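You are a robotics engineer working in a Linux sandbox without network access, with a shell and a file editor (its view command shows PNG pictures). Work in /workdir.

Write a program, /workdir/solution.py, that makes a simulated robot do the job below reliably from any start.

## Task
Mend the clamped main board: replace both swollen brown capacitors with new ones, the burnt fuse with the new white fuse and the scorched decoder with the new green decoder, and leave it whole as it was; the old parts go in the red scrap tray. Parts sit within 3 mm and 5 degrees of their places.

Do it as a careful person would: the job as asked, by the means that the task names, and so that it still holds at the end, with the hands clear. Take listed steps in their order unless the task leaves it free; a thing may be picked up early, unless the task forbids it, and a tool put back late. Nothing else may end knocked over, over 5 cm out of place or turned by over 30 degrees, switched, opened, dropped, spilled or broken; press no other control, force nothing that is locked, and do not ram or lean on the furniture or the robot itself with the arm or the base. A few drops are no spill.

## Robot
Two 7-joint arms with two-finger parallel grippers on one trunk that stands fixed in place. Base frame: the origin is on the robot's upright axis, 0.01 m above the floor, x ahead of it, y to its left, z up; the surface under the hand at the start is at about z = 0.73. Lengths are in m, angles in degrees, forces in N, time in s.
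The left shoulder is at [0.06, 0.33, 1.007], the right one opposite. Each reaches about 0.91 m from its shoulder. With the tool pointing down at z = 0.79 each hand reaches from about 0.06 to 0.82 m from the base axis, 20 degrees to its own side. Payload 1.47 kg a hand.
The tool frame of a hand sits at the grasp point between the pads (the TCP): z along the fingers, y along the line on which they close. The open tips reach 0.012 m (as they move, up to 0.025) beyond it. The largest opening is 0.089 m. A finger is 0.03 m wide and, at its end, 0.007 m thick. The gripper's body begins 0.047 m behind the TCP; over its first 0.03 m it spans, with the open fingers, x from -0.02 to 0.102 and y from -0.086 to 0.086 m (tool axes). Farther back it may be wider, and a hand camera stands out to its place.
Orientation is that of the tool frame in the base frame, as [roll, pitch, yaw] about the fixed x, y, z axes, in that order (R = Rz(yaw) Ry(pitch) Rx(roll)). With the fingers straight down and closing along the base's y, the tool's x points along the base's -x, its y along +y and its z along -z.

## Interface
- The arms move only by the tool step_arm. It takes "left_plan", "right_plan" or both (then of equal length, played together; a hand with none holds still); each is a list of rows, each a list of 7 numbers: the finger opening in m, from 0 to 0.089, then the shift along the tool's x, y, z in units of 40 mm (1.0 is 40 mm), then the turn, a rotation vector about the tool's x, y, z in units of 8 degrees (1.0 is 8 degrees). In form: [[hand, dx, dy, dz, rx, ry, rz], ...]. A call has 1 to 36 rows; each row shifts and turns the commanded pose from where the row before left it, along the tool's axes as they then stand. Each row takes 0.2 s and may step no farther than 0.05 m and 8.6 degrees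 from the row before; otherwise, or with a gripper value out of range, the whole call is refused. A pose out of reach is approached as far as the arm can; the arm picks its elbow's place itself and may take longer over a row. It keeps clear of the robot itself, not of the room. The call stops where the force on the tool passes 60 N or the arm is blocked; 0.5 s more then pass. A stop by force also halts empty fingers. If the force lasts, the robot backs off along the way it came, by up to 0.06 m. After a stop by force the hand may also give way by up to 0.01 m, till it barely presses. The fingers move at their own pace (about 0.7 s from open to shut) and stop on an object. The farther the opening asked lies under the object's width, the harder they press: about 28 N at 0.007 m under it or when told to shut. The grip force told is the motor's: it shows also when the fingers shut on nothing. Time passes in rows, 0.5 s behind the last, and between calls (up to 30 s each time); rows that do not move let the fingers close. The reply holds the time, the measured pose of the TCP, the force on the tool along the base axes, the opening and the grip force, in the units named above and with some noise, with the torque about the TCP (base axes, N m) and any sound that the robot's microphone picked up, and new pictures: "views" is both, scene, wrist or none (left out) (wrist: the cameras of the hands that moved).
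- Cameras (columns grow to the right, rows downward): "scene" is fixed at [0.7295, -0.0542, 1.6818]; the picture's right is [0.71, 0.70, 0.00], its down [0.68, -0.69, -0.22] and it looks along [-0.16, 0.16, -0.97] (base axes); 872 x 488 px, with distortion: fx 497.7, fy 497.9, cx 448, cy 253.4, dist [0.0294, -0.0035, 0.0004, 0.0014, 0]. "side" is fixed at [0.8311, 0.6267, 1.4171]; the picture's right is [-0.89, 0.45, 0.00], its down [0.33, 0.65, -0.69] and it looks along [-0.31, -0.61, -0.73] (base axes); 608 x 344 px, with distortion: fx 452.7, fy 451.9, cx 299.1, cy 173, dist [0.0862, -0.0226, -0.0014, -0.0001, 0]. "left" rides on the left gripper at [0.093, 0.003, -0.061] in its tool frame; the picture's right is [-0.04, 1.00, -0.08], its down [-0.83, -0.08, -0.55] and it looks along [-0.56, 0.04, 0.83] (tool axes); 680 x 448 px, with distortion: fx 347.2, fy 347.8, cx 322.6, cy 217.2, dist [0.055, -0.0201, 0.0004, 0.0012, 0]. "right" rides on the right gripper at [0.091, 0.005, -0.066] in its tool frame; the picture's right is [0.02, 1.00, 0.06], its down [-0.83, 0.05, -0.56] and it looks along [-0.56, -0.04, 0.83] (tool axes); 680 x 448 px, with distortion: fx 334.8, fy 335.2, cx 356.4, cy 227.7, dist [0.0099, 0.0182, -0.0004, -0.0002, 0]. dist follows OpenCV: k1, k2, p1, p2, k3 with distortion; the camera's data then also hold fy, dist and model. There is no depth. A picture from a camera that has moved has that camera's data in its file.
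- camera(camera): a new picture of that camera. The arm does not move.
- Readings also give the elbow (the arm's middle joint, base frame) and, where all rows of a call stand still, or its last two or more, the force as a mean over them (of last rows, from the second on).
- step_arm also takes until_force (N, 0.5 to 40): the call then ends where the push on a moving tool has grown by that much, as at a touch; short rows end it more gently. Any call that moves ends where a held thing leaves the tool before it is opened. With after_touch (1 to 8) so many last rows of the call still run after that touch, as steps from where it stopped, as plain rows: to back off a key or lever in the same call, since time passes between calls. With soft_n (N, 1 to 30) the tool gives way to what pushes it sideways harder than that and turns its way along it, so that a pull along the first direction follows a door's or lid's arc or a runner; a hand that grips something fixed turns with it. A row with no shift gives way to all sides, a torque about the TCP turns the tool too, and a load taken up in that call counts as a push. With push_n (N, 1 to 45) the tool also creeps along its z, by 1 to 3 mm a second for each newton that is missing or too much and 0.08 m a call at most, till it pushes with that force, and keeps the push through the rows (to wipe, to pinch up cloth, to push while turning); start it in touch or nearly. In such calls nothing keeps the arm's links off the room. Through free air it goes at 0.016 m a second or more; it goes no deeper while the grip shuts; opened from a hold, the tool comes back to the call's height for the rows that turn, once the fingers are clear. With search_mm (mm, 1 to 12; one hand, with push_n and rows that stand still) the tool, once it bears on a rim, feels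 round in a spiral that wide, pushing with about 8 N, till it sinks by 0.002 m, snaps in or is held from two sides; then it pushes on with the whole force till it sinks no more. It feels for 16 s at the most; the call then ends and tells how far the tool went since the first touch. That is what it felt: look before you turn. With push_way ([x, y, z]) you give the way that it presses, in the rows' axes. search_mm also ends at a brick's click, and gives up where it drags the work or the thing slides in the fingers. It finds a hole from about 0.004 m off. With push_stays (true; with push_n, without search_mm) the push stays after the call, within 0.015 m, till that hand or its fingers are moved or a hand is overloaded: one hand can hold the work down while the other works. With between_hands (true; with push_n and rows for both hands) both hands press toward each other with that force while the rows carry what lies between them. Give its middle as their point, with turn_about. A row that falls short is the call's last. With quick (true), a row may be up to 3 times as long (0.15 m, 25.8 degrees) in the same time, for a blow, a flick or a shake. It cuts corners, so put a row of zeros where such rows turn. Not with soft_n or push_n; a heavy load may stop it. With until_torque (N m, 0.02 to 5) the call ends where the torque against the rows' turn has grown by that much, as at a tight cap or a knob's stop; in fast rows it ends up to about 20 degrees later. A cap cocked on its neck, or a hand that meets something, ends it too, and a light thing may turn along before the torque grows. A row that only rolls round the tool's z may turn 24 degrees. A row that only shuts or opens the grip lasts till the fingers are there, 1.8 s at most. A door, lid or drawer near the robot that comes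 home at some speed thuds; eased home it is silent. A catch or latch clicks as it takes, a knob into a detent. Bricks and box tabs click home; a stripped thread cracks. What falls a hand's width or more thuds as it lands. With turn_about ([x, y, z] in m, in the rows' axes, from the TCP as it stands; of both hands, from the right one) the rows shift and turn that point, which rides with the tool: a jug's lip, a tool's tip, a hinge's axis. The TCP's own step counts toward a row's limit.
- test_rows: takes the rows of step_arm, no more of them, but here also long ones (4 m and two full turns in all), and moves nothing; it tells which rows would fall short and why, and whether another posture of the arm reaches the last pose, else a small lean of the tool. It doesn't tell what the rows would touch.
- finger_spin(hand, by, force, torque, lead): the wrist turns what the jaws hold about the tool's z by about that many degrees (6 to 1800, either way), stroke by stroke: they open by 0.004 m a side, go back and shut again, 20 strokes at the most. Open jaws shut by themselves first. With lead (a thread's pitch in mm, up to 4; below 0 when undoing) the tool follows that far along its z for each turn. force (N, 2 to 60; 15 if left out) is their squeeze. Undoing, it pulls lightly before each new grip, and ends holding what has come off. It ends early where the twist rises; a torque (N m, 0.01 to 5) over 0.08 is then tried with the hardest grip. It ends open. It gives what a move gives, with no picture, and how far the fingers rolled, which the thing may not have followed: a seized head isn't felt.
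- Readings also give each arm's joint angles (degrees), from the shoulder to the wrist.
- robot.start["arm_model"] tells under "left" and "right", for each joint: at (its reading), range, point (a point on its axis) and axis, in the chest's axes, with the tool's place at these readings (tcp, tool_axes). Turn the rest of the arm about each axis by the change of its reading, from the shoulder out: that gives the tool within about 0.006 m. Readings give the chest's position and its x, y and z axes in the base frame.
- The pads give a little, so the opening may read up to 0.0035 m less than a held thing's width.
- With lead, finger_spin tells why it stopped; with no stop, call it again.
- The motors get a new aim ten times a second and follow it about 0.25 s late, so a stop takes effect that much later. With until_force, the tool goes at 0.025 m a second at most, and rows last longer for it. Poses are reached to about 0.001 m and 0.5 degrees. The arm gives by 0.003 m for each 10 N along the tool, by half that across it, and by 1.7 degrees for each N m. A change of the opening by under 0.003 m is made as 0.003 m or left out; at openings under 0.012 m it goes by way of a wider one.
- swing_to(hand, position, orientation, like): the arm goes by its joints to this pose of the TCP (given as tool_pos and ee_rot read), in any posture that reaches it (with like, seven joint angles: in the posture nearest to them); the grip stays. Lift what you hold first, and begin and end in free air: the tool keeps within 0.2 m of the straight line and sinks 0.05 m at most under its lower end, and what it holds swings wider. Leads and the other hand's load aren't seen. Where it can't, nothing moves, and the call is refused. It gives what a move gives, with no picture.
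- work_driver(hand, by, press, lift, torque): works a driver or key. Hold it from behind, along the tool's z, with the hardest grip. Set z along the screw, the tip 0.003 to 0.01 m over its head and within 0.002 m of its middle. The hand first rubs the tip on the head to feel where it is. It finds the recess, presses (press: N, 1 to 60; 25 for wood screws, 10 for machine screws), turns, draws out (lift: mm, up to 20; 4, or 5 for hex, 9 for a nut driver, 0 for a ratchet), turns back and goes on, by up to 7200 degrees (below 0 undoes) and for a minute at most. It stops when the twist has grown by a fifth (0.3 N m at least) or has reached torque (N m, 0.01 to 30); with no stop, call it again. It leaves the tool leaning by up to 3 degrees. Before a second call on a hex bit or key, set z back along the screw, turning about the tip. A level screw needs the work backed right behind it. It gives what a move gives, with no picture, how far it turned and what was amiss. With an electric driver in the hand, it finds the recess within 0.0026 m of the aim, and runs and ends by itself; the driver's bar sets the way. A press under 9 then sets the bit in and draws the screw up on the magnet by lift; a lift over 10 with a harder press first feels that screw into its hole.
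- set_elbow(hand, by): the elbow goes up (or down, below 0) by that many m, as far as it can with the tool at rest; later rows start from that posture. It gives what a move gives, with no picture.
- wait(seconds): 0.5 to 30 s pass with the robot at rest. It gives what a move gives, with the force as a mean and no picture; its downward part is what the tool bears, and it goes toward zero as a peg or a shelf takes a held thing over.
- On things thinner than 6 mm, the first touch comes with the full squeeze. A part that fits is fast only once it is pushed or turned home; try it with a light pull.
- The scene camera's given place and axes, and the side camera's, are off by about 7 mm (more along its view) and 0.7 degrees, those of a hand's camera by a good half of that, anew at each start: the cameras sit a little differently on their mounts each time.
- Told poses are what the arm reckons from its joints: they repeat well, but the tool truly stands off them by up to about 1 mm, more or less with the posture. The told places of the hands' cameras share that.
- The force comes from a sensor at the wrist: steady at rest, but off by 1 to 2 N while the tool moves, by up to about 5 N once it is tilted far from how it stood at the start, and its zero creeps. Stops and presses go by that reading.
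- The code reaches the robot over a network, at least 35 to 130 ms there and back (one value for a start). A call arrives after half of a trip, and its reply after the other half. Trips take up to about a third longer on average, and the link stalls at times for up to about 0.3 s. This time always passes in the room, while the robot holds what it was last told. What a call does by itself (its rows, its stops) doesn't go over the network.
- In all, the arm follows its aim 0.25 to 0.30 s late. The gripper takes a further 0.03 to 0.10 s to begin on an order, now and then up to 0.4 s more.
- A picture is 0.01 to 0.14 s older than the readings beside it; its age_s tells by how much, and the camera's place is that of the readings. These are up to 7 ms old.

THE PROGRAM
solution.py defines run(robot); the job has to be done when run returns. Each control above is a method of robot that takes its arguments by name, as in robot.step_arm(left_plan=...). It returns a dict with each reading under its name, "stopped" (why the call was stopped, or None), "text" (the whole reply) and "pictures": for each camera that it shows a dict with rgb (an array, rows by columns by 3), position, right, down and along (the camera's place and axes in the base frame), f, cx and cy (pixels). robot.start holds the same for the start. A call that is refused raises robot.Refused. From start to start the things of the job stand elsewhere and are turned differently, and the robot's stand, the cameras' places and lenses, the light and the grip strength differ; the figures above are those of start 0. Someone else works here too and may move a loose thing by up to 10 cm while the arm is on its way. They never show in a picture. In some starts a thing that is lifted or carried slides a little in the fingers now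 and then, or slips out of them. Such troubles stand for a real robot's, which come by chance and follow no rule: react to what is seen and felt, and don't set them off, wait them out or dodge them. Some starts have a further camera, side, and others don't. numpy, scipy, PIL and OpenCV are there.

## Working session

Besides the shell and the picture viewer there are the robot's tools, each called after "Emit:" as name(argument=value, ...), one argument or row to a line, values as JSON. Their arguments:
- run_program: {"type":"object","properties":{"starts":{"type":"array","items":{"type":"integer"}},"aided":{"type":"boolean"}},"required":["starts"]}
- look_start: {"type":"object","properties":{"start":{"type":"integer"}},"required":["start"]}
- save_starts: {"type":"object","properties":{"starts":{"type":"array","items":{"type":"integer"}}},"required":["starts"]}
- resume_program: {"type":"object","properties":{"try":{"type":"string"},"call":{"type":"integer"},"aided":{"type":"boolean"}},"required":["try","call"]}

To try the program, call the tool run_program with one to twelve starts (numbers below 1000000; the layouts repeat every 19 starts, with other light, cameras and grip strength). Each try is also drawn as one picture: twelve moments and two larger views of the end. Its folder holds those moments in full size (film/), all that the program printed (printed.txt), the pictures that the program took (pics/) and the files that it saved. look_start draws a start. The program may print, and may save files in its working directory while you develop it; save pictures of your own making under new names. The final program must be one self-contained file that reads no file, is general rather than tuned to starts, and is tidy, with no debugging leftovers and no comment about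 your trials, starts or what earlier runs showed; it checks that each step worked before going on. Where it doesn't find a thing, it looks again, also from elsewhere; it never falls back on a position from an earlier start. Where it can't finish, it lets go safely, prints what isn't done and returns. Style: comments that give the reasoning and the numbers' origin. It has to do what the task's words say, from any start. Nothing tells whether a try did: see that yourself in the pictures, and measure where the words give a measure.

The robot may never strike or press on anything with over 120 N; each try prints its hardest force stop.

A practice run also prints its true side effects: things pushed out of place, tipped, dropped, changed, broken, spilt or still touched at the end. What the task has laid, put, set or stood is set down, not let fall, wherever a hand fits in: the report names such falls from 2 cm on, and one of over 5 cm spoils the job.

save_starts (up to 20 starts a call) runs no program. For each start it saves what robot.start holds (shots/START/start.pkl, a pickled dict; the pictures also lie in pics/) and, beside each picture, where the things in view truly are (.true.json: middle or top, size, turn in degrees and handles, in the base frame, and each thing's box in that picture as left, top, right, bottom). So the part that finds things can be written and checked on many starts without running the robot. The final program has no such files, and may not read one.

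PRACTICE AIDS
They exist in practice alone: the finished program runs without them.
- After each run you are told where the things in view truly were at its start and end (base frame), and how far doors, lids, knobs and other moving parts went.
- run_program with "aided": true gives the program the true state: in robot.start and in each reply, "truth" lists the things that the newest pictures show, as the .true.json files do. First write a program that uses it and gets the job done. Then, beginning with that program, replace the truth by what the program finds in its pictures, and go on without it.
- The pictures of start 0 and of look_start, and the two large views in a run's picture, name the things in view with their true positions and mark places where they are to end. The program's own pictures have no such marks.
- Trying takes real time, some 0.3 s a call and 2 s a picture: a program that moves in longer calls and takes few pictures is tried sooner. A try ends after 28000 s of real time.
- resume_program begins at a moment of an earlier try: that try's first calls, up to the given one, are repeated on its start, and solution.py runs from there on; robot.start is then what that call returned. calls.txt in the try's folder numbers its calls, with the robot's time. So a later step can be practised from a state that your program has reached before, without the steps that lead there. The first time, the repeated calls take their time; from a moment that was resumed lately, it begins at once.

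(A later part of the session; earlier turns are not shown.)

View /workdir/pics/m.png

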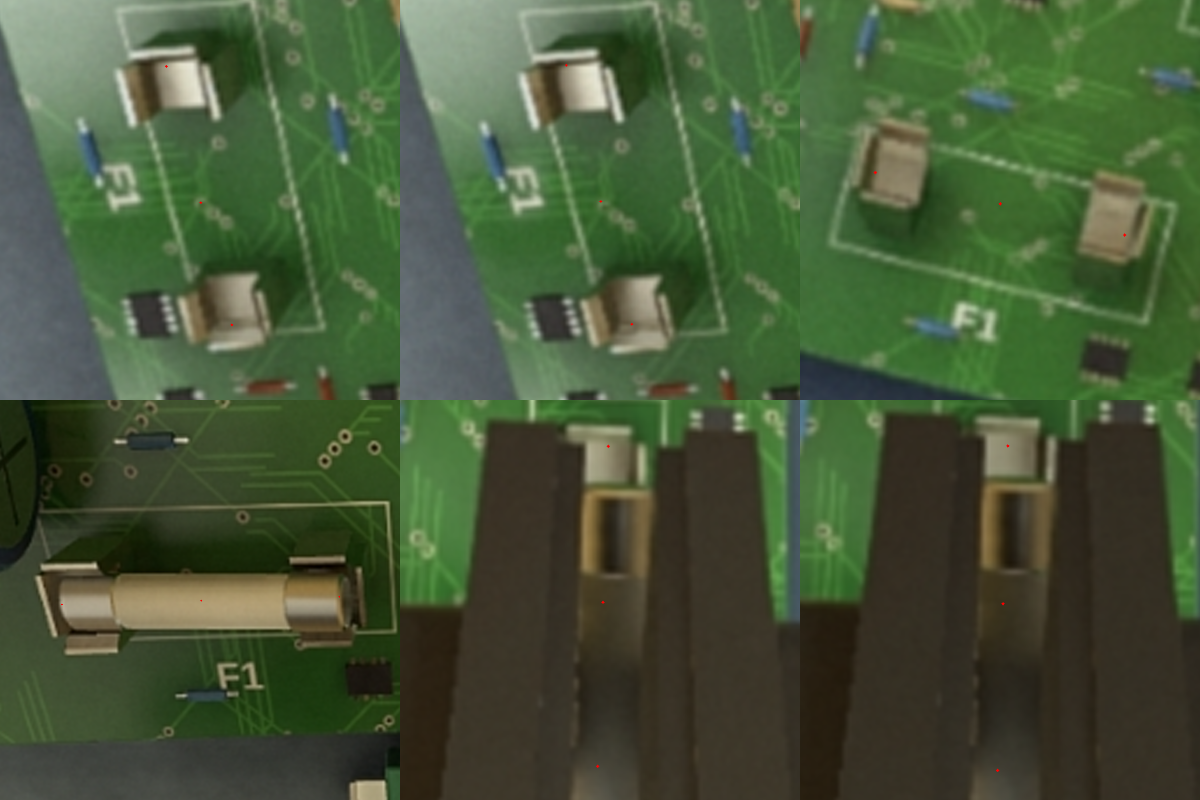

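```bash
cd /workdir && ls && ls src dev && wc src/*.py && cat build.sh && cat src/a_geometry.py src/b1_vision.py
```

```text
build.sh
dev
dump.py
lg
pics
runs
sec
shots
solution.py
src
start0
dev:
G.npy
base.py
cal0L.npy
cal0R.npy
cal1.py
cal2.py
cal4L.npy
cal4R.npy
cal7L.npy
cal7R.npy
cal_0.pkl
cal_011_start20.pkl
cal_011_start25.pkl
cal_011_start30.pkl
cal_011_start31.pkl
cal_011_start36.pkl
cal_4.pkl
cal_7.pkl
e0.py
e1.py
e2.py
e3.py
e4.py
e5.py
e6.py
e7.py
e8.py
e9.py
ed.py
fing.py
fing2.py
h1.py
i1.py
i2.py
i3.py
ins.py
kin.py
lay.py
log.py
mont.py
off.py
p1.py
p2.py
pp.py
r12.py
rr.py
st.py
t1.py
t2.py
t3.py
t4.py
t4b.py
t5.py
t6.py
t7.py
t8.py
vis.py
x1.py
z.py
z2.py
z3.py

src:
a_geometry.py
b1_vision.py
b2_parts.py
b3_bench.py
c_arm.py
d_job.py
  168   862  6010 src/a_geometry.py
  311  2197 16080 src/b1_vision.py
  213  1684 11615 src/b2_parts.py
  109   810  6221 src/b3_bench.py
  209  1315 10692 src/c_arm.py
  714  4613 38360 src/d_job.py
 1724 11481 88978 total
cd /workdir; if [ "$1" = final ]; then cat src/*.py > solution.py; else cat src/*.py dev/log.py > solution.py; fi; python -c "import ast;ast.parse(open('solution.py').read())"; python -m pyflakes solution.py 2>/dev/null | head
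import itertools
from contextlib import suppress
from functools import lru_cache

import cv2
import numpy as np
from scipy import ndimage
from scipy.spatial.transform import Rotation

MM = 0.001
X, Y, Z = np.eye(3)


class Failed(Exception):
    """A step did not work; the message says which."""


# ---------------------------------------------------------------- geometry
# A pose is a 4 x 4 matrix. Angles are in degrees.

def unit(v):
    v = np.asarray(v, float)
    return v / np.linalg.norm(v, axis=-1, keepdims=True)


def pose(rotation=np.eye(3), place=(0, 0, 0)):
    t = np.eye(4)
    t[:3, :3], t[:3, 3] = rotation[:3, :3], place
    return t


def shift(by):
    return pose(place=by)


def turn(axis, angle):
    """The rotation about a unit axis, by Rodrigues' formula."""
    x, y, z = axis
    cross = np.array([[0, -z, y], [z, 0, -x], [-y, x, 0]])
    a = np.radians(angle)
    return pose(np.eye(3) + np.sin(a) * cross + (1 - np.cos(a)) * cross @ cross)


def nudge(six):
    """The pose for a shift in mm and a rotation vector in degrees."""
    return pose(Rotation.from_rotvec(six[3:6], degrees=True).as_matrix(), np.asarray(six[:3]) * MM)


def inverse(t):
    return pose(t[:3, :3].T, -t[:3, :3].T @ t[:3, 3])


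def apply(t, points):
    return np.asarray(points, float) @ t[:3, :3].T + t[:3, 3]


def frame(z, y, place=(0, 0, 0)):
    """The pose with this z axis whose y axis is as near to y as it can be."""
    z = unit(z)
    x = unit(np.cross(y, z))
    return pose(np.column_stack([x, np.cross(z, x), z]), place)


def turn_between(a, b):
    """The rotation vector that takes pose a to pose b, in a's axes."""
    return Rotation.from_matrix(a[:3, :3].T @ b[:3, :3]).as_rotvec(degrees=True)


def blend(a, b, share):
    turned = a @ nudge(np.r_[0, 0, 0, turn_between(a, b) * share])
    return pose(turned, a[:3, 3] + (b[:3, 3] - a[:3, 3]) * share)


def heading(v):
    return np.degrees(np.arctan2(v[1], v[0]))


def apart(a, b):
    """The distance and the angle between two poses."""
    return np.linalg.norm(a[:3, 3] - b[:3, 3]), np.linalg.norm(turn_between(a, b))


def moved(t, six):
    """A pose shifted and turned on the spot, along and about the axes of its parent frame."""
    return shift(t[:3, 3]) @ nudge(six) @ pose(t)


class Box:
    """A box from corner lo to corner hi in the frame t."""

    def __init__(self, t, lo, hi):
        lo, hi = np.minimum(lo, hi), np.maximum(lo, hi)
        self.t, self.half = t @ shift((lo + hi) / 2), (hi - lo) / 2

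    def distance(self, points):
        """From each point to the surface; below 0 inside."""
        out = np.abs((points - self.t[:3, 3]) @ self.t[:3, :3]) - self.half
        return np.linalg.norm(np.maximum(out, 0), axis=-1) + np.minimum(out.max(-1), 0)

    def between(self, eye, points):
        """Whether the box cuts the line of sight from the eye to each point."""
        start, way = (eye - self.t[:3, 3]) @ self.t[:3, :3], (points - eye) @ self.t[:3, :3] + 1e-12
        a, b = (-self.half - start) / way, (self.half - start) / way
        return np.maximum(np.minimum(a, b).max(-1), 0.1) < np.minimum(np.maximum(a, b).min(-1), 1)

    def widened(self, by):
        return Box(self.t, -self.half - [by, by, 0], self.half + [by, by, 0])

    def corners(self):
        return apply(self.t, np.array(list(itertools.product((-1, 1), repeat=3))) * self.half)

    def surface(self, step):
        axes = [np.linspace(-1, 1, int(np.ceil(2 * h / step)) + 1) for h in self.half]
        grid = np.stack(np.meshgrid(*axes), -1).reshape(-1, 3)
        return apply(self.t, grid[np.abs(grid).max(1) == 1] * self.half)


# ---------------------------------------------------------------- the hand

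OPEN = 0.089
FINGER_HALF_WIDTH = 0.015


def tip(opening):
    """How far the finger tips stand beyond the TCP. The fingers swing on 54.8 mm links, which
    stand straight at 18 mm of opening; the ends of this arc are the data sheet's 12 and 25 mm."""
    return 0.0246 - 0.0548 + np.sqrt(0.0548 ** 2 - (opening / 2 - 0.009) ** 2)


def lowest_point(opening, tilt):
    """The middle of the finger tips, or if the hand is tilted, their lower corner."""
    return np.array([-FINGER_HALF_WIDTH * np.sign(tilt), 0, tip(opening)])


def hand_boxes(t, opening):
    """The gripper's outline in mm: first both finger ends and both fingers, then what is behind."""
    inner, end = opening / 2 / MM, tip(opening) / MM
    boxes = []
    for wide, near, far, back, front in ((15.3, 0, 7, 10, 0), (16, 0, 13.5, 41, 10), (15, 3, 24, 72, 41),
                                         (8, 20, 38, 72, 50), (8, 35, 52, 90, 60)):
        boxes += [((-wide, s * (inner + near), end - back), (wide, s * (inner + far), end - front)) for s in (-1, 1)]
    boxes += [((-28, -55, -80), (28, 55, -47)), ((-40, -55, -170), (40, 55, -80)),      # body
              ((-62, -20, -123), (-30, 20, -80)), ((-55, -55, -300), (55, 55, -170)),   # plug, wrist
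              ((68, -22, -104), (112, 22, -56)), ((30, -6, -130), (80, 6, -85))]        # camera, bracket
    return [Box(t, np.array(lo) * MM, np.array(hi) * MM) for lo, hi in boxes]


@lru_cache(None)
def hand_skin(opening):
    boxes = hand_boxes(pose(), opening)
    return np.vstack([box.surface(0.005 if i < 4 else 0.014) for i, box in enumerate(boxes)])


def hand_clear(t, opening, boxes, by=0.0):
    """Whether a hand at pose t keeps that far from all the boxes."""
    skin = apply(t, hand_skin(round(opening, 3)))
    return all(box.distance(skin).min() > by for box in boxes)


def pointing_down(yaw, tilt=0, roll=0):
    """Fingers down, the camera on the side that yaw names. Tilt swings the tips toward that side
    (the camera rises), roll swings them along the line on which they close."""
    return turn(Z, yaw) @ turn(X, 180) @ turn(Y, tilt) @ turn(X, roll)


def placed(attitude, tool_point, place):
    """The pose with this attitude that brings a point of the tool to a place."""
    return pose(attitude, place - attitude[:3, :3] @ tool_point)


# ---------------------------------------------------------------- pictures

class View:
    """A picture with its camera. `hands` are the boxes of the hands, which may hide things in it."""

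    def __init__(self, picture, hands=(), correction=np.zeros(6)):
        self.rgb = cv2.GaussianBlur(np.float32(picture["rgb"]), (0, 0), 0.6)
        self.lens = np.array([[picture["f"], 0, picture["cx"]], [0, picture.get("fy", picture["f"]), picture["cy"]],
                              [0, 0, 1]])
        self.dist = np.array(picture.get("dist", np.zeros(5)), float)
        self.t = frame(picture["along"], picture["down"], picture["position"]) @ nudge(correction)
        self.hands = hands

    def project(self, points):
        local = (points - self.t[:3, 3]) @ self.t[:3, :3]
        x, y = np.moveaxis(local[..., :2] / np.maximum(local[..., 2:], MM), -1, 0)
        k1, k2, p1, p2, k3 = self.dist
        r2 = np.minimum(x * x + y * y, 2)      # past the picture's corners the polynomial would fold back
        gain = 1 + r2 * (k1 + r2 * (k2 + r2 * k3)) + 2 * np.clip(p1 * y + p2 * x, -0.1, 0.1)
        return np.stack([x * gain + p2 * r2, y * gain + p1 * r2], -1) * np.diag(self.lens)[:2] + self.lens[:2, 2]

    def colours(self, pixels):
        pixels = np.float32(pixels)
        flat = pixels.reshape(len(pixels), -1, 2)
        found = cv2.remap(self.rgb, flat, None, cv2.INTER_LINEAR, borderMode=cv2.BORDER_REPLICATE)
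        return found.reshape(*pixels.shape[:-1], 3)

    def sees(self, points, boxes=()):
        """Which points lie in the picture, with no hand and none of the boxes in front of them."""
        pixels = self.project(points)
        seen = np.all((pixels > 3) & (pixels < np.array(self.rgb.shape[1::-1]) - 4), -1)
        for box in (*self.hands, *boxes):
            seen[seen] = ~box.between(self.t[:3, 3], points[seen])
        return seen

    def ground(self, points, boxes=()):
        """The colours on a grid that lies behind the hands and boxes, and which points are in sight."""
        free = np.ones(self.rgb.shape[:2], np.uint8)
        for box in (*self.hands, *boxes):
            if apply(inverse(self.t), box.corners())[:, 2].min() > 0.01:
                cv2.fillConvexPoly(free, cv2.convexHull(np.int32(self.project(box.corners()))), 0)
        pixels = np.float32(self.project(points))
        return self.colours(pixels), cv2.remap(free, pixels, None, cv2.INTER_NEAREST) > 0


def grid(t, half_x, half_y, step):
    """Points on the xy plane of a pose: x grows with the column, y with the row."""
    x, y = np.meshgrid(*(np.arange(-round(half / step), round(half / step) + 1) * step for half in (half_x, half_y)))
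    return apply(t, np.stack([x, y, 0 * x], -1))


# A tone maps colours to a number that is high on one kind of thing. Hues are taken as shares of the
# brightness, so shade hardly changes them; the 30 counts added calm the grain in dark places.

def ramp(value, low, high):
    return np.clip((value - low) / (high - low), 0, 1)


def excess(rgb, channel):
    """By how much one colour outweighs both others."""
    return (rgb[..., channel] - np.maximum(rgb[..., channel - 1], rgb[..., channel - 2])) / (rgb.sum(-1) + 30)


def green(rgb):
    return ramp(excess(rgb, 1), -0.03, 0.17)     # the slate mat has about 0, board and decoder 0.2


def blue(rgb):
    return ramp(excess(rgb, 2), 0.02, 0.2)       # the mat has up to 0.05, a capacitor 0.15 to 0.35


def red(rgb):
    """Red and pink, but not the orange of a wooden table, whose green lies midway."""
    r, g, b = np.moveaxis(rgb, -1, 0)
    return ramp((r - g - np.maximum(g - b, 0)) / (r + g + b + 30), 0, 0.3)


def cool(rgb):
    """The slate mat against the wooden table."""
    return ramp((rgb[..., 2] - rgb[..., 0]) / (rgb.sum(-1) + 30), -0.14, -0.03)


def white(rgb):
    return np.log(rgb.min(-1) + 15)


def dark(rgb):
    return -np.log(rgb.mean(-1) + 20)


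def resembles(rgb, sample):
    """Where the colour is that of most of the sample, be it in half shade."""
    if not len(sample):
        return np.zeros(rgb.shape[:-1], bool)
    ratio = np.log((rgb + 20) / (np.median(sample, 0) + 20))
    return (np.ptp(ratio, axis=-1) < 0.22) & (abs(ratio.mean(-1)) < 0.6)


def strip_mean(image, angle, length, width, along=0, across=0):
    """At each pixel, the mean over a turned rectangle that lies so far along and across from it."""
    size = int(np.hypot(length / 2 + abs(along), width / 2 + abs(across))) + 1
    x, y = np.moveaxis(grid(turn(Z, -angle), size, size, 1)[..., :2], -1, 0)
    kernel = ramp(length / 2 - abs(x - along), -0.5, 0.5) * ramp(width / 2 - abs(y - across), -0.5, 0.5)
    return cv2.filter2D(np.float32(image), -1, np.float32(kernel / kernel.sum()))


def patch_score(image, angle, length, width):
    """How much a rectangle stands out from a rim around it that is a third of its width wide."""
    inside = strip_mean(image, angle, length, width)
    outer = length + width / 1.5, width + width / 1.5
    share = length * width / np.prod(outer)
    return inside - 0.8 * (strip_mean(image, angle, *outer) - share * inside) / (1 - share)


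def ridge_score(image, angle, length, width):
    """How much both halves of a thin bar stand out from each of its sides and ends. A mere step in
    brightness or a longer line gets nothing."""
    halves = [strip_mean(image, angle, length / 2, width * 0.8, along=s * length / 4) for s in (-1, 1)]
    around = [strip_mean(image, angle, length / 2, width, along=a * length / 4, across=s * 1.3 * width)
              for a in (-1, 1) for s in (-1, 1)]
    around += [strip_mean(image, angle, 1.5 * width, width, along=s * (length / 2 + 1.3 * width)) for s in (-1, 1)]
    return (np.minimum(*halves) + np.mean(halves, 0)) / 2 - np.max(around, 0)


def best_rectangles(image, points, size, scorer=patch_score, allowed=True, count=1, angles=range(0, 180, 10)):
    """The best places and headings for a rectangle in a level map, as (score, pose)."""
    step = np.linalg.norm(points[0, 1, :2] - points[0, 0, :2])
    scores = np.array([scorer(image, angle, *np.divide(size, step)) for angle in angles])
    best, found = scores.max(0) * allowed, []
    for _ in range(count):
        row, column = np.unravel_index(best.argmax(), best.shape)
        found.append((best[row, column], pose(turn(Z, angles[scores[:, row, column].argmax()]), points[row, column])))
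        best[np.linalg.norm(points - points[row, column], axis=-1) < 0.7 * size[0]] = -1
    return found


# ---------------------------------------------------------------- fitting outlines

def block(lo, hi):
    """The corners of a box given in mm."""
    return Box(pose(), np.multiply(lo, MM), np.multiply(hi, MM)).corners()


def drum(radius, bottom, top):
    """Points on both rims of an upright cylinder given in mm."""
    angles = np.radians(np.arange(0, 360, 10))
    return np.array([[radius * np.cos(a), radius * np.sin(a), z] for z in (bottom, top) for a in angles]) * MM


def scaled(t, k):
    return t @ np.diag([k, k, k, 1])


class Outline:
    """The outline of a convex solid in one view; place(x) is its pose for the unknowns x. An edge is
    where the tone falls. To the share `any_step`, any change of colour counts instead: that is
    sharper than a hue, and also serves for metal, which may be brighter or darker than its ground."""

    def __init__(self, view, solid, tone, place, any_step=0.0, behind=()):
        self.view, self.solid, self.tone, self.place = view, solid, tone, place
        self.any_step, self.behind = any_step, behind

    def pixels(self, x, points):
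        return self.view.project(apply(self.place(x), points))

    def edges(self, x):
        """Points in sight on the outline, and beside each a point a little farther round it."""
        corners = self.pixels(x, self.solid)
        ring = cv2.convexHull(np.float32(corners), returnPoints=False)[:, 0]
        ring = np.r_[ring, ring[0]]
        run = np.r_[0, np.cumsum(np.linalg.norm(np.diff(self.solid[ring], axis=0), axis=1))]
        at = (np.arange(90) + 0.5) / 90 * run[-1]
        points, ahead = (np.column_stack([np.interp(at + lead, run, c) for c in self.solid[ring].T])
                         for lead in (0, 0.05 * MM))
        seen = self.view.sees(apply(self.place(x), points), self.behind)
        return points[seen], ahead[seen]

    def trace(self, x, reach):
        """Search up to `reach` pixels across the outline for the steepest outward fall of the tone.
        Gives the function from the unknowns to the misses in pixels, and a weight for each."""
        points, ahead = self.edges(x)
        if not len(points):
            return lambda x: np.zeros(0), np.zeros(0)
        pixels = self.pixels(x, points)
        along = unit(self.pixels(x, ahead) - pixels)
        out = along[:, ::-1] * [1, -1]
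        steps = np.arange(-reach - 4, reach + 4.1, 0.25)
        lines = pixels[:, None] + steps[:, None] * out[:, None]
        rgb = sum(self.view.colours(lines + side * along[:, None]) for side in (-1, 0, 1)) / 3
        sigma = 4 * max(0.9, reach / 8)
        tone, colour = (ndimage.gaussian_filter1d(values, sigma, 1, order=1) * 2.5 * sigma   # a sharp step's height
                        for values in (self.tone(rgb), rgb / (np.linalg.norm(rgb.mean(1), axis=1) + 25)[:, None, None]))
        fall = self.any_step * np.linalg.norm(colour, axis=2) - (1 - self.any_step) * tone
        best = (fall * ramp(abs(steps), reach + 1, reach) * (1 - 0.3 * (steps / reach) ** 2)).argmax(1)
        rows = np.arange(len(best))
        found, weights = lines[rows, best], ramp(fall[rows, best], 0.04, 0.15)
        return lambda x: ((self.pixels(x, points) - found) * out).sum(1), weights


def fit(outlines, spread, reaches=(12, 6, 3, 2)):
    """The unknowns, each expected within its spread of 0, that lay the outlines on the pictures'
    edges. Also gives the support: the share of the outlines that then has an edge within 2 pixels,
    taken for the direction in which that is worst, so two matching long sides don't hide a slip."""
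    spread = np.array(spread, float)
    x = np.zeros(len(spread))
    for reach in reaches:
        traces, weights = zip(*(outline.trace(x, reach) for outline in outlines))
        weights = np.concatenate(weights)
        miss, *nudged = (np.concatenate([trace(x + d) for trace in traces]) for d in (0, *np.diag(spread / 100)))
        slopes, step = (np.array(nudged) - miss) * 100, np.zeros(len(x))
        for tolerance in np.geomspace(2 * reach, max(reach / 4, 1.2), 6):       # stray edges count less and less
            trust = weights / (1 + ((miss + step @ slopes) / tolerance) ** 2) ** 2 / max(1.5, reach / 2) ** 2
            step = -np.linalg.solve(slopes * trust @ slopes.T + np.eye(len(x)), slopes * trust @ miss + x / spread)
        x = x + step * spread
    good = (weights > 0) & (abs(miss + step @ slopes) < 2)
    borne_out, in_all = (slopes * share @ slopes.T + 4 * np.eye(len(x)) for share in (good, 1))
    return x, min(np.linalg.eigvals(np.linalg.solve(in_all, borne_out)).real.min(), good.sum() / 30)


class Finger(Outline):
    """The edges of a hand's own finger that stand against the background in its camera: the pad's
    tip, the pad's far edge, the back's near edge and the near corner. Figures are in mm."""

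    def __init__(self, view, opening, side, place):
        super().__init__(view, None, dark, place)
        y, z = opening / 2 / MM + 0.2, tip(opening) / MM
        runs = (((-14.9, y, z - 32), (-14.9, y, z - 5), 12), ((-10, y, z - 0.45), (10, y, z - 0.45), 10),
                ((15.1, y + 3, z - 0.9), (15.1, y + 6, z - 0.9), 4), ((15.9, y + 6.8, z - 5), (15.9, y + 6.8, z - 14), 6))
        mirror = np.array([1, side, 1]) * MM
        self.points = np.vstack([np.linspace(a, b, n) for a, b, n in runs]) * mirror
        self.ahead = self.points + 0.01 * side * np.vstack([[np.subtract(b, a)] * n for a, b, n in runs]) * mirror

    def edges(self, x):
        return self.points, self.ahead


# ---------------------------------------------------------------- printed surfaces

def detail(rgb, seen):
    """The fine detail of a map, with the same contrast in glare as in shade."""
    image = cv2.GaussianBlur(rgb.mean(-1), (0, 0), 0.8)
    seen = cv2.erode(np.float32(seen), np.ones((5, 5)))

    def around(values, sigma):
        return cv2.GaussianBlur(values * seen, (0, 0), sigma) / (cv2.GaussianBlur(seen, (0, 0), sigma) + 1e-3)

    fine = image - around(image, 3)
    return np.clip(fine / np.sqrt(around(fine ** 2, 8) + 4), -2.5, 2.5) * seen


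class Print:
    """What is printed on a flat surface, as the first pictures showed it, to find it again by."""

    STEP = 0.4 * MM

    def __init__(self, sightings, half_x, half_y, behind=()):
        self.points = grid(pose(), half_x, half_y, self.STEP)
        images, seen = zip(*(self.map(view, apply(t, self.points), behind) for view, t in sightings))
        self.image = np.float32(np.sum(images, 0) / np.maximum(np.sum(seen, 0), 1))

    @staticmethod
    def map(view, points, behind):
        rgb, seen = view.ground(points, behind)
        return detail(rgb, seen), seen

    def search(self, view, t, distance, angles, behind=()):
        """The pose, within a distance of t and turned by one of the angles, at which it matches best."""
        radius = np.linalg.norm(self.points[0, 0])
        points = grid(t, distance + radius, distance + radius, self.STEP)
        image = self.map(view, points, behind)[0]

        def match(image, angle, *_):
            turned = np.float32(grid(turn(Z, -angle), radius, radius, self.STEP) - self.points[0, 0]) / self.STEP
            return cv2.filter2D(image, -1, cv2.remap(self.image, turned[..., 0], turned[..., 1], cv2.INTER_LINEAR),
                                borderType=cv2.BORDER_CONSTANT)

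        return t @ best_rectangles(image, grid(pose(), *[distance + radius] * 2, self.STEP), (1, 1), match,
                                   angles=angles)[0][1]


class Patches:
    """A print in one view, matched square by square; it is fitted like an Outline. Squares count
    less the farther they are from the focus, so that the fit is best there."""

    def __init__(self, view, printed, place, focus=(0, 0, 0), behind=()):
        self.view, self.printed, self.place, self.focus, self.behind = view, printed, place, focus, behind

    def trace(self, x, reach):
        known, (half_x, half_y, _), step = self.printed.image, self.printed.points[-1, -1], Print.STEP
        half, margin = min(16, len(known) // 2 - 1), reach + 2
        image, seen = Print.map(self.view, grid(self.place(x), half_x + margin * step, half_y + margin * step, step),
                                self.behind)
        points, found, weights = [], [], []
        for row, column in itertools.product(*(range(half, n - half, min(20, n // 10 + 1)) for n in known.shape)):
            square = known[row - half:row + half + 1, column - half:column + half + 1]
            window = np.s_[row - half:row + half + 2 * margin + 1, column - half:column + half + 2 * margin + 1]
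            if seen[window].mean() < 0.8 or square.std() < 0.4:
                continue
            likeness = cv2.matchTemplate(image[window], square, cv2.TM_CCOEFF_NORMED)
            _, best, _, (u, v) = cv2.minMaxLoc(likeness[1:-1, 1:-1])
            peak = [at + 1 - margin + (a - c) / (2 * (a + c - 2 * b) - 1e-6)          # the top of a parabola
                    for at, (a, b, c) in ((u, likeness[v + 1, u:u + 3]), (v, likeness[v:v + 3, u + 1]))]
            point = self.printed.points[row, column]
            points.append(point)
            found.append(point + np.r_[np.clip(peak, -margin, margin), 0] * step)
            weights.append(2 * ramp(best, 0.45, 0.7) / (1 + (np.linalg.norm((point - self.focus)[:2]) / 0.04) ** 2))
        points = np.reshape(points, (-1, 3))
        pixels = self.view.project(apply(self.place(x), np.reshape(found, (-1, 3))))
        return lambda x: (self.view.project(apply(self.place(x), points)) - pixels).ravel(), np.repeat(weights, 2)
```

```bash
cd /workdir && cat src/b2_parts.py src/b3_bench.py
```

```text
# ---------------------------------------------------------------- the parts
# All things of the job share one scale k, which is measured on the board. The sizes here are in mm
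# at k = 1, read off close-up pictures. A part's frame lies at its body's middle and is parallel to
# the board's when the part is seated.

class Grip:
    """A hand's pose on a part, the part's width between the pads, and a cost: lower is better."""

    def __init__(self, t, width, cost):
        self.t, self.width, self.cost = t, width, cost

    def on(self, t):
        return Grip(t @ self.t, self.width, self.cost)

    def clear(self, boxes, play):
        """Whether the hand is free, both shut on the part and open by that much more."""
        return hand_clear(self.t, self.width + play, boxes) and hand_clear(self.t, self.width, boxes)


class Kind:
    """A kind of part."""

    PRONG_LENGTH = 5.6
    lying = pose()          # turns it onto its side, with its longest extent along x
    prongs = ()             # pins or tabs as (x, size along x, size along y); they key it to its socket
    round = False           # whether it may roll about its long axis
    yaw_step, tilts = 180, (0, -10, 10, -20, 20, -30, 30)      # of a hand that holds it at its seat

    def __init__(self, name, tone):
        self.name, self.tone = name, tone
        self.size = np.ptp(self.body, axis=0)
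        self.footprint = np.abs(self.lying[:3, :3] @ self.size)
        self.solid = np.vstack([self.body] + [np.array([x * MM, 0, -self.size[2] / 2 - self.PRONG_LENGTH * MM])
                                              for x, _, _ in self.prongs])

    def box(self, t, k):
        return Box(t, -k * (self.size / 2 + bool(self.prongs) * self.PRONG_LENGTH * MM * Z), k * self.size / 2)

    def outlines(self, view, place, k, behind=()):
        return [Outline(view, self.body * k, self.tone, place, 0.8, behind)]

    def refine(self, views, t, k, behind, spread, reaches=(5, 3, 2)):
        """The pose near t that fits the views best, and its support."""
        outlines = [outline for view in views for outline in self.outlines(view, lambda x: moved(t, x), k, behind)]
        x, support = fit(outlines, spread, reaches)
        return moved(t, x), support

    def spot(self, rgb, seen, points, k, count):
        """Likely poses of such parts in a level map, as (score, pose); 1 is a clear find."""
        likeness = ramp(self.tone(rgb), 0.25, 0.55) * seen
        patches = ndimage.label(likeness > 0.5)[0]
        areas = np.bincount(patches.ravel()) * np.linalg.norm(points[0, 1, :2] - points[0, 0, :2]) ** 2
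        likeness *= (patches == 0) | (areas[patches] < 4 * np.prod(self.footprint[:2] * k))      # not the cloth
        return [(score / 0.6, t @ self.lying)
                for score, t in best_rectangles(likeness, points, self.footprint[:2] * k, count=count)]

    def seat_grips(self, k):
        """The ways to hold the part by its top as it goes in or out, in the part's frame."""
        for depth, tilt, yaw in itertools.product(self.depths, self.tilts, range(0, 360, self.yaw_step)):
            attitude = pointing_down(yaw, tilt)
            width = k * np.ptp(self.body @ attitude[:3, 1])
            yield Grip(placed(attitude, tip(width) * Z, (k * self.size[2] / 2 - depth * MM) * Z), width,
                       abs(tilt) / 25 + (self.depths[0] - depth) / 4)

    def flatness(self, t):
        """1 for a part that lies on its side, 0 for one that stands on end or on edge."""
        length, _, thickness = (t @ inverse(self.lying))[2, :3]
        return np.sqrt(max(1 - length ** 2, 0)) if self.round else abs(thickness)

    def rest_frame(self, t):
        """For a loose part: z upward as far as its shape allows, and x along its longer side."""
        axes = list((t @ inverse(self.lying))[:3, :3].T)
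        if self.round and self.flatness(t) > 0.7:
            up = Z - axes[0] * axes[0][2]
        else:
            up = axes.pop(np.abs(axes)[:, 2].argmax())
        return frame(up * up[2], np.cross(up * up[2], axes[0]), t[:3, 3])

    def extent(self, t, k):
        """The box round a loose part, prongs included."""
        corners = apply(inverse(self.rest_frame(t)) @ t, self.solid * k)
        return Box(self.rest_frame(t), corners.min(0), corners.max(0))

    def loose_grip(self, box, yaw, tilt=0, roll=0, slide=0.0, raised=0.0):
        """A grip on a loose part with that extent. The middle of the tips, or with a tilt their lower
        corner, lies `slide` from its middle toward the camera, and `reach` less `raised` below it."""
        across, width = pointing_down(yaw, 0, roll), 2 * box.half[1 - yaw // 90 % 2]
        hand = placed(across @ turn(Y, tilt), lowest_point(width, tilt), apply(across, [slide, 0, self.reach * MM - raised]))
        return Grip(box.t @ hand, width, (abs(tilt) + abs(roll)) / 40 + (abs(slide) + 3 * raised) / 0.02)

    def any_grips(self, t, k):
        """All ways to lift a loose part; its prongs, or a fuse's ends, give the poorest hold."""
        box = self.extent(t, k)
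        for yaw, tilt, raised in itertools.product((0, 90, 180, 270), (0, -20, 20, 40), (0, 0.55)):
            farthest = max(box.half[yaw // 90 % 2] - 6 * MM + (0 if tilt else FINGER_HALF_WIDTH - 3 * MM), 0)
            rolls = (0, -15, 15, -30, 30) if self.round and self.flatness(t) > 0.7 and not yaw % 180 else (0,)
            for roll, slide in itertools.product(rolls, np.unique(np.linspace(-farthest, farthest, 5))):
                grip = self.loose_grip(box, yaw, tilt, roll, slide, raised * self.reach * MM)
                grip.cost += 1.5 * (abs(grip.t[:3, 1] @ t[:3, 2 if self.prongs else 0]) > 0.7)
                yield grip

    def ready_grips(self, t, k):
        """The grips on a loose part from which it can be fitted. A part with prongs is held by the
        11 mm next to them, prongs to the camera, which leaves its top to the other hand."""
        box = self.extent(t, k)
        yaw = 90 * round(heading(-t[:3, 2] @ box.t[:3, :3]) / 90)
        slide = k * (self.size[2] - self.PRONG_LENGTH * MM) / 2 - 10.5 * MM + FINGER_HALF_WIDTH
        return [self.loose_grip(box, yaw, 0, roll, slide) for roll in ((0, -15, 15) if self.round else (0,))]


class Capacitor(Kind):
    body, lying, round, prongs = drum(8, -11, 11), turn(Y, 90), True, ((-4, 1, 3), (4, 3, 1))
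    yaw_step, depths, reach, entry = 30, (13.5, 11), 7, 3.9


class Decoder(Kind):
    body, lying, prongs = block((-15, -3, -8.4), (15, 3, 8.4)), turn(X, 90), ((-4.3, 13.6, 1.2), (9, 5.2, 1.2))
    depths, reach, entry = (12, 9), 2.6, 5.1


class Cover(Kind):
    body = block((-22.75, -15.9, -13.35), (22.75, 15.9, 13.35))
    yaw_step, depths, entry = 90, (18,), 2.9


class Fuse(Kind):
    body, round, reach, entry = apply(turn(Y, 90), drum(2.25, -12, 12)), True, 2.4, 4.5
    barrel = apply(turn(Y, 90), drum(2.3, -7, 7))

    def outlines(self, view, place, k, behind=()):
        """The barrel has a colour of its own; the end caps mirror their surroundings."""
        return [Outline(view, self.barrel * k, self.tone, place, 0.3, behind),
                Outline(view, self.body * k, self.tone, place, 1, behind)]

    def spot(self, rgb, seen, points, k, count):
        """It may differ little from the table, but nothing else there is a short thin bar."""
        found = best_rectangles(self.tone(rgb) - 0.7 * red(rgb), points, self.footprint[:2] * k, ridge_score,
                                ndimage.binary_erosion(seen, iterations=3), count)
        return [(score / 0.15, t) for score, t in found]

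    def ready_grips(self, t, k):
        """The clips are closer together than a finger is wide, so only a finger's corner fits."""
        return [self.loose_grip(self.extent(t, k), yaw, 40) for yaw in (0, 180)]

    def seat_grips(self, k):
        return self.ready_grips(pose(), k)


CAPACITOR, OLD_CAPACITOR = Capacitor("new capacitor", blue), Capacitor("swollen capacitor", dark)
DECODER, OLD_DECODER = Decoder("new decoder", green), Decoder("scorched decoder", dark)
FUSE, OLD_FUSE = Fuse("new fuse", white), Fuse("burnt fuse", dark)
COVER = Cover("shield cover", white)


def measure_loose(kind, views, guess, k, behind):
    """A loose part's pose and its support. A stripe or a neighbour may have misled the first guess,
    or the part may stand on end or lean on something, so while it fits badly, such poses are tried."""
    fits, flat = [], kind.rest_frame(guess)
    turns = [(turn(Z, yaw), 0) for yaw in (0, 25, -25, 90)] + [(pose(), aside) for aside in (3, -3)]
    turns += [(turn(Z, yaw) @ turn(axis, angle), 0) for angle in (90, 25, -25) for yaw in (0, 90)
              for axis in ((Y,) if kind.round else (X, Y))]
    for turned, aside in turns:
        lift = np.ptp(apply(turned @ kind.lying, kind.body)[:, 2]) - kind.footprint[2]
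        start = flat @ shift((0, aside * MM, k * lift / 2)) @ turned @ kind.lying
        fits.append(kind.refine(views, start, k, behind, (4, 4, 3, 5, 5, 10), (8, 5, 3, 2, 2)))
        if fits[-1][1] > 0.75:
            break
    return max(fits, key=lambda found: found[1])


def keying_evidence(kind, view, t, k):
    """How well a picture shows the prongs, and a capacitor's stripe and top, where pose t puts them."""
    eye, bottom, evidence = apply(inverse(t), view.t[:3, 3]), -kind.size[2] / 2 / MM, 0
    across = unit(np.cross(Z, eye))
    pixel = np.linalg.norm(eye) / view.lens[0, 0] / k / MM

    def colours(points, behind=()):
        points = apply(t, np.asarray(points) * k * MM)
        return view.colours(view.project(points)), view.sees(points, behind)

    body = [Box(t, -k * kind.size / 2, k * kind.size / 2)]
    for x, size_x, size_y in kind.prongs:       # each prong has two long edges
        half = (abs(across[0]) * size_x + abs(across[1]) * size_y) / 2
        line = np.linspace((x, 0, bottom - 1.5), (x, 0, bottom - 4.5), 6)
        for side in (-across, across):
            (inner, outer), seen = colours([line + side * max(half - 1.5 * pixel, 0),
                                            line + side * (half + 1.5 * pixel)], body)
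            contrast = seen.all(0) @ np.log((inner + 15) / (outer + 15)) / len(line)
            evidence += min(np.sqrt(np.mean(contrast ** 2)), 0.8)
    if kind is CAPACITOR:
        ring = drum(1, 0, 0)[:36] / MM
        rgb, seen = colours([ring * 8 + z * Z for z in range(-9, 10, 3)])
        seen &= ring @ unit(eye * [1, 1, 0]) > 0.35
        stripe = seen & (ring[:, 0] < -0.92)        # 45 degrees wide, on the -x side, and not blue
        evidence += ((1 - 2 * ramp(blue(rgb), 0.05, 0.3)) * stripe).sum() / 35
        end, end_seen = colours(ring * 4 + 11 * np.sign(eye[2]) * Z)
        if abs(eye[2]) > 0.25 * np.linalg.norm(eye) and seen.any() and end_seen.any():
            # In red light the metal top is brighter than the blue sleeve; the underside is not.
            metal = np.log((np.median(end[end_seen, 0]) + 15) / (np.percentile(rgb[seen, 0], 30) + 15))
            evidence += np.sign(eye[2]) * (ramp(metal, 0, 0.5) - 0.5)
    return evidence


def key_turn(kind, sightings, k, either_end):
    """The turn of a part within its own outline that the sightings (view, pose) bear out best."""
    def best(turns):
        return max(turns, key=lambda turned: sum(keying_evidence(kind, view, t @ turned, k) for view, t in sightings))

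    rough = best(turn(X, end) @ turn(Z, roll) for end in (0, 180)[:1 + either_end]
                 for roll in range(0, 360, 10 if kind is CAPACITOR else 180))
    return best(rough @ turn(Z, roll) for roll in range(-8, 9, 2)) if kind is CAPACITOR else rough


# ---------------------------------------------------------------- the bench

class Seat:
    """A place on the board: the kinds that come out of it and go into it, and their middle in mm."""

    def __init__(self, old, new, place):
        self.old, self.new, self.place = old, new, np.array(place) * MM
        self.holds = old


class Bench:
    """What is known of the things on the table. The board's frame lies in the middle of its top,
    with x toward the shield cover; the mat's likewise, with x toward the tray."""

    PLATE = block((-76, -45.8, -0.5), (76, 45.8, 0))
    MAT_TOP, TABLE_TOP = -19.2, -25.35
    CLAMP = (((-80, -50, MAT_TOP), (80, 50, -12)), ((-76, -46, -12), (76, 46, 0)))
    FITTINGS = (((-21, 10, 0), (-7, 24, 2.5)), ((32, -44, 0), (68, -25, 11)),                     # chip, jacks
                ((-15.5, -34.2, 0), (-9.3, -25.8, 11)), ((5.3, -34.2, 0), (11.5, -25.8, 11)),     # fuse clips
                ((-58, -26, 0), (-42, -17, 5.5)), ((-58, 18, 0), (-42, 27, 5.5)),                 # sockets
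                ((21, 10, 0), (52, 17, 5.5)))
    MAT = ((-250, -79.5, TABLE_TOP - MAT_TOP), (250, 79.5, 0))
    HOLDERS = (((-187.5, 36, 0), (-172.5, 44, 8.4)), ((-141.5, 36, 0), (-126.5, 44, 8.4)),        # pink, fixed to the mat
               ((-193.2, -21, 0), (-188.8, -9, 8.4)), ((-175.2, -21, 0), (-170.8, -9, 8.4)),
               ((-142.5, -22.2, 0), (-114.5, -15.8, 8.4)))
    TRAY = np.array([51.5, 43.5, 22]) * MM     # half its length and width, and its height

    def __init__(self):
        # Until the survey, only the height counts: the table is at about 0.73 and the clamp 3 cm high.
        self.board, self.k = shift((0.6, 0, 0.77)), 1.28
        self.capacitors = [Seat(OLD_CAPACITOR, CAPACITOR, (-49.8, y, 17.3)) for y in (22.7, -21.3)]
        self.fuse = Seat(OLD_FUSE, FUSE, (-1.7, -29.2, 7.4))
        self.decoder = Seat(OLD_DECODER, DECODER, (36.4, 13.6, 14.4))
        self.cover = Seat(COVER, COVER, (36.4, 13.6, 13.65))
        self.seats = [*self.capacitors, self.fuse, self.decoder, self.cover]
        self.mat = self.tray = self.tray_size = self.board_print = self.cover_print = None
        self.loose = []      # (kind, pose) of the parts that were last seen lying about

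    def level(self, height):
        return self.board[2, 3] + height * self.k * MM

    def boxes(self, t, corners):
        return [Box(t, *np.multiply(pair, self.k * MM)) for pair in corners]

    def seated(self, seat):
        return self.board @ shift(seat.place * self.k)

    def on_board(self, but=()):
        return self.boxes(self.board, self.FITTINGS) + [seat.holds.box(self.seated(seat), self.k)
                                                        for seat in self.seats if seat.holds and seat not in but]

    def tray_walls(self):
        x, y, z = self.tray_size
        return [Box(self.tray, (s * x, s * y, 0), corner) for s in (-1, 1)
                for corner in ((s * (x - 4 * MM), -s * y, z), (-s * x, s * (y - 4 * MM), z))]

    def fixtures(self, but=()):
        """All that stands on the mat."""
        boxes = self.boxes(self.board, self.CLAMP) + self.on_board(but)
        return boxes if self.mat is None else boxes + self.boxes(self.mat, self.HOLDERS) + self.tray_walls()

    def obstacles(self, margin=0.0, but=()):
        """All that a hand must keep off, widened by the margin, but for some seats' parts."""
        boxes = [Box(shift(self.level(self.TABLE_TOP) * Z), (-2, -2, -1), (2, 2, 0))] + self.fixtures(but)
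        if self.mat is not None:
            boxes += self.boxes(self.mat, [self.MAT])
        boxes += [kind.extent(t, self.k) for kind, t in self.loose]
        return [box.widened(margin) for box in boxes]

    def has_room(self, box):
        """Whether a box stays out of the mat and what stands on it, as far as their places are known."""
        points = box.surface(0.005)
        return all(other.distance(points).min() > -1.5 * MM for other in self.fixtures() + self.boxes(self.mat, [self.MAT]))

    def off_mat(self, points):
        """How far points lie beyond the mat's edge; below 0 on the mat."""
        return (np.abs(apply(inverse(self.mat), points)[..., :2]) - np.multiply(self.MAT[1][:2], self.k * MM)).max(-1)

    def onto_ground(self, points):
        height = self.level(np.where(self.off_mat(points) < 0, self.MAT_TOP, self.TABLE_TOP))
        return points * [1, 1, 0] + np.multiply.outer(height, Z)

    def bare(self, view, points):
        """Which points of the ground are in sight, and which of them show mere mat or table."""
        around = self.onto_ground(grid(self.mat, 0.35, 0.2, 0.01))
        samples, usable = view.ground(around, self.fixtures())
        rgb, seen = view.ground(points, self.fixtures())
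        return seen, seen & (resembles(rgb, samples[usable & (self.off_mat(around) < 0)])
                             | resembles(rgb, samples[usable & (self.off_mat(around) > 0)]))

    def spot_loose(self, view, middle, half, step):
        """The likely new parts in a square of the ground, as (score, kind, pose). A part has bare
        ground round it, unlike a fold of cloth, and what is taken for one part is not used again."""
        ground = self.onto_ground(grid(shift(middle), half, half, step))
        seen, bare = (cv2.blur(np.float32(mask), (int(0.08 / step),) * 2) for mask in self.bare(view, ground))
        taken = [box.widened(1.5 * MM) for box in self.fixtures()] + [Box(self.tray, self.tray_size * [-1, -1, 0], self.tray_size)]
        taken += [kind.box(t, self.k).widened(5 * MM) for kind, t in self.loose if kind is COVER]
        found = []
        for kind, count in ((CAPACITOR, 3), (DECODER, 1), (FUSE, 2)):
            points = ground + kind.footprint[2] * self.k / 2 * Z
            rgb, free = view.ground(points, taken)
            for score, t in kind.spot(rgb, free, points, self.k, count):
                at = np.linalg.norm(points - t[:3, 3], axis=-1).argmin()
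                if score > 0.4 and bare.flat[at] > 0.5 * seen.flat[at]:
                    found.append((score, kind, t))
                    taken.append(Box(t, -self.k * kind.size * [0.55, 0.55, 0.85], self.k * kind.size * [0.55, 0.55, 0.85]))
        return found
```

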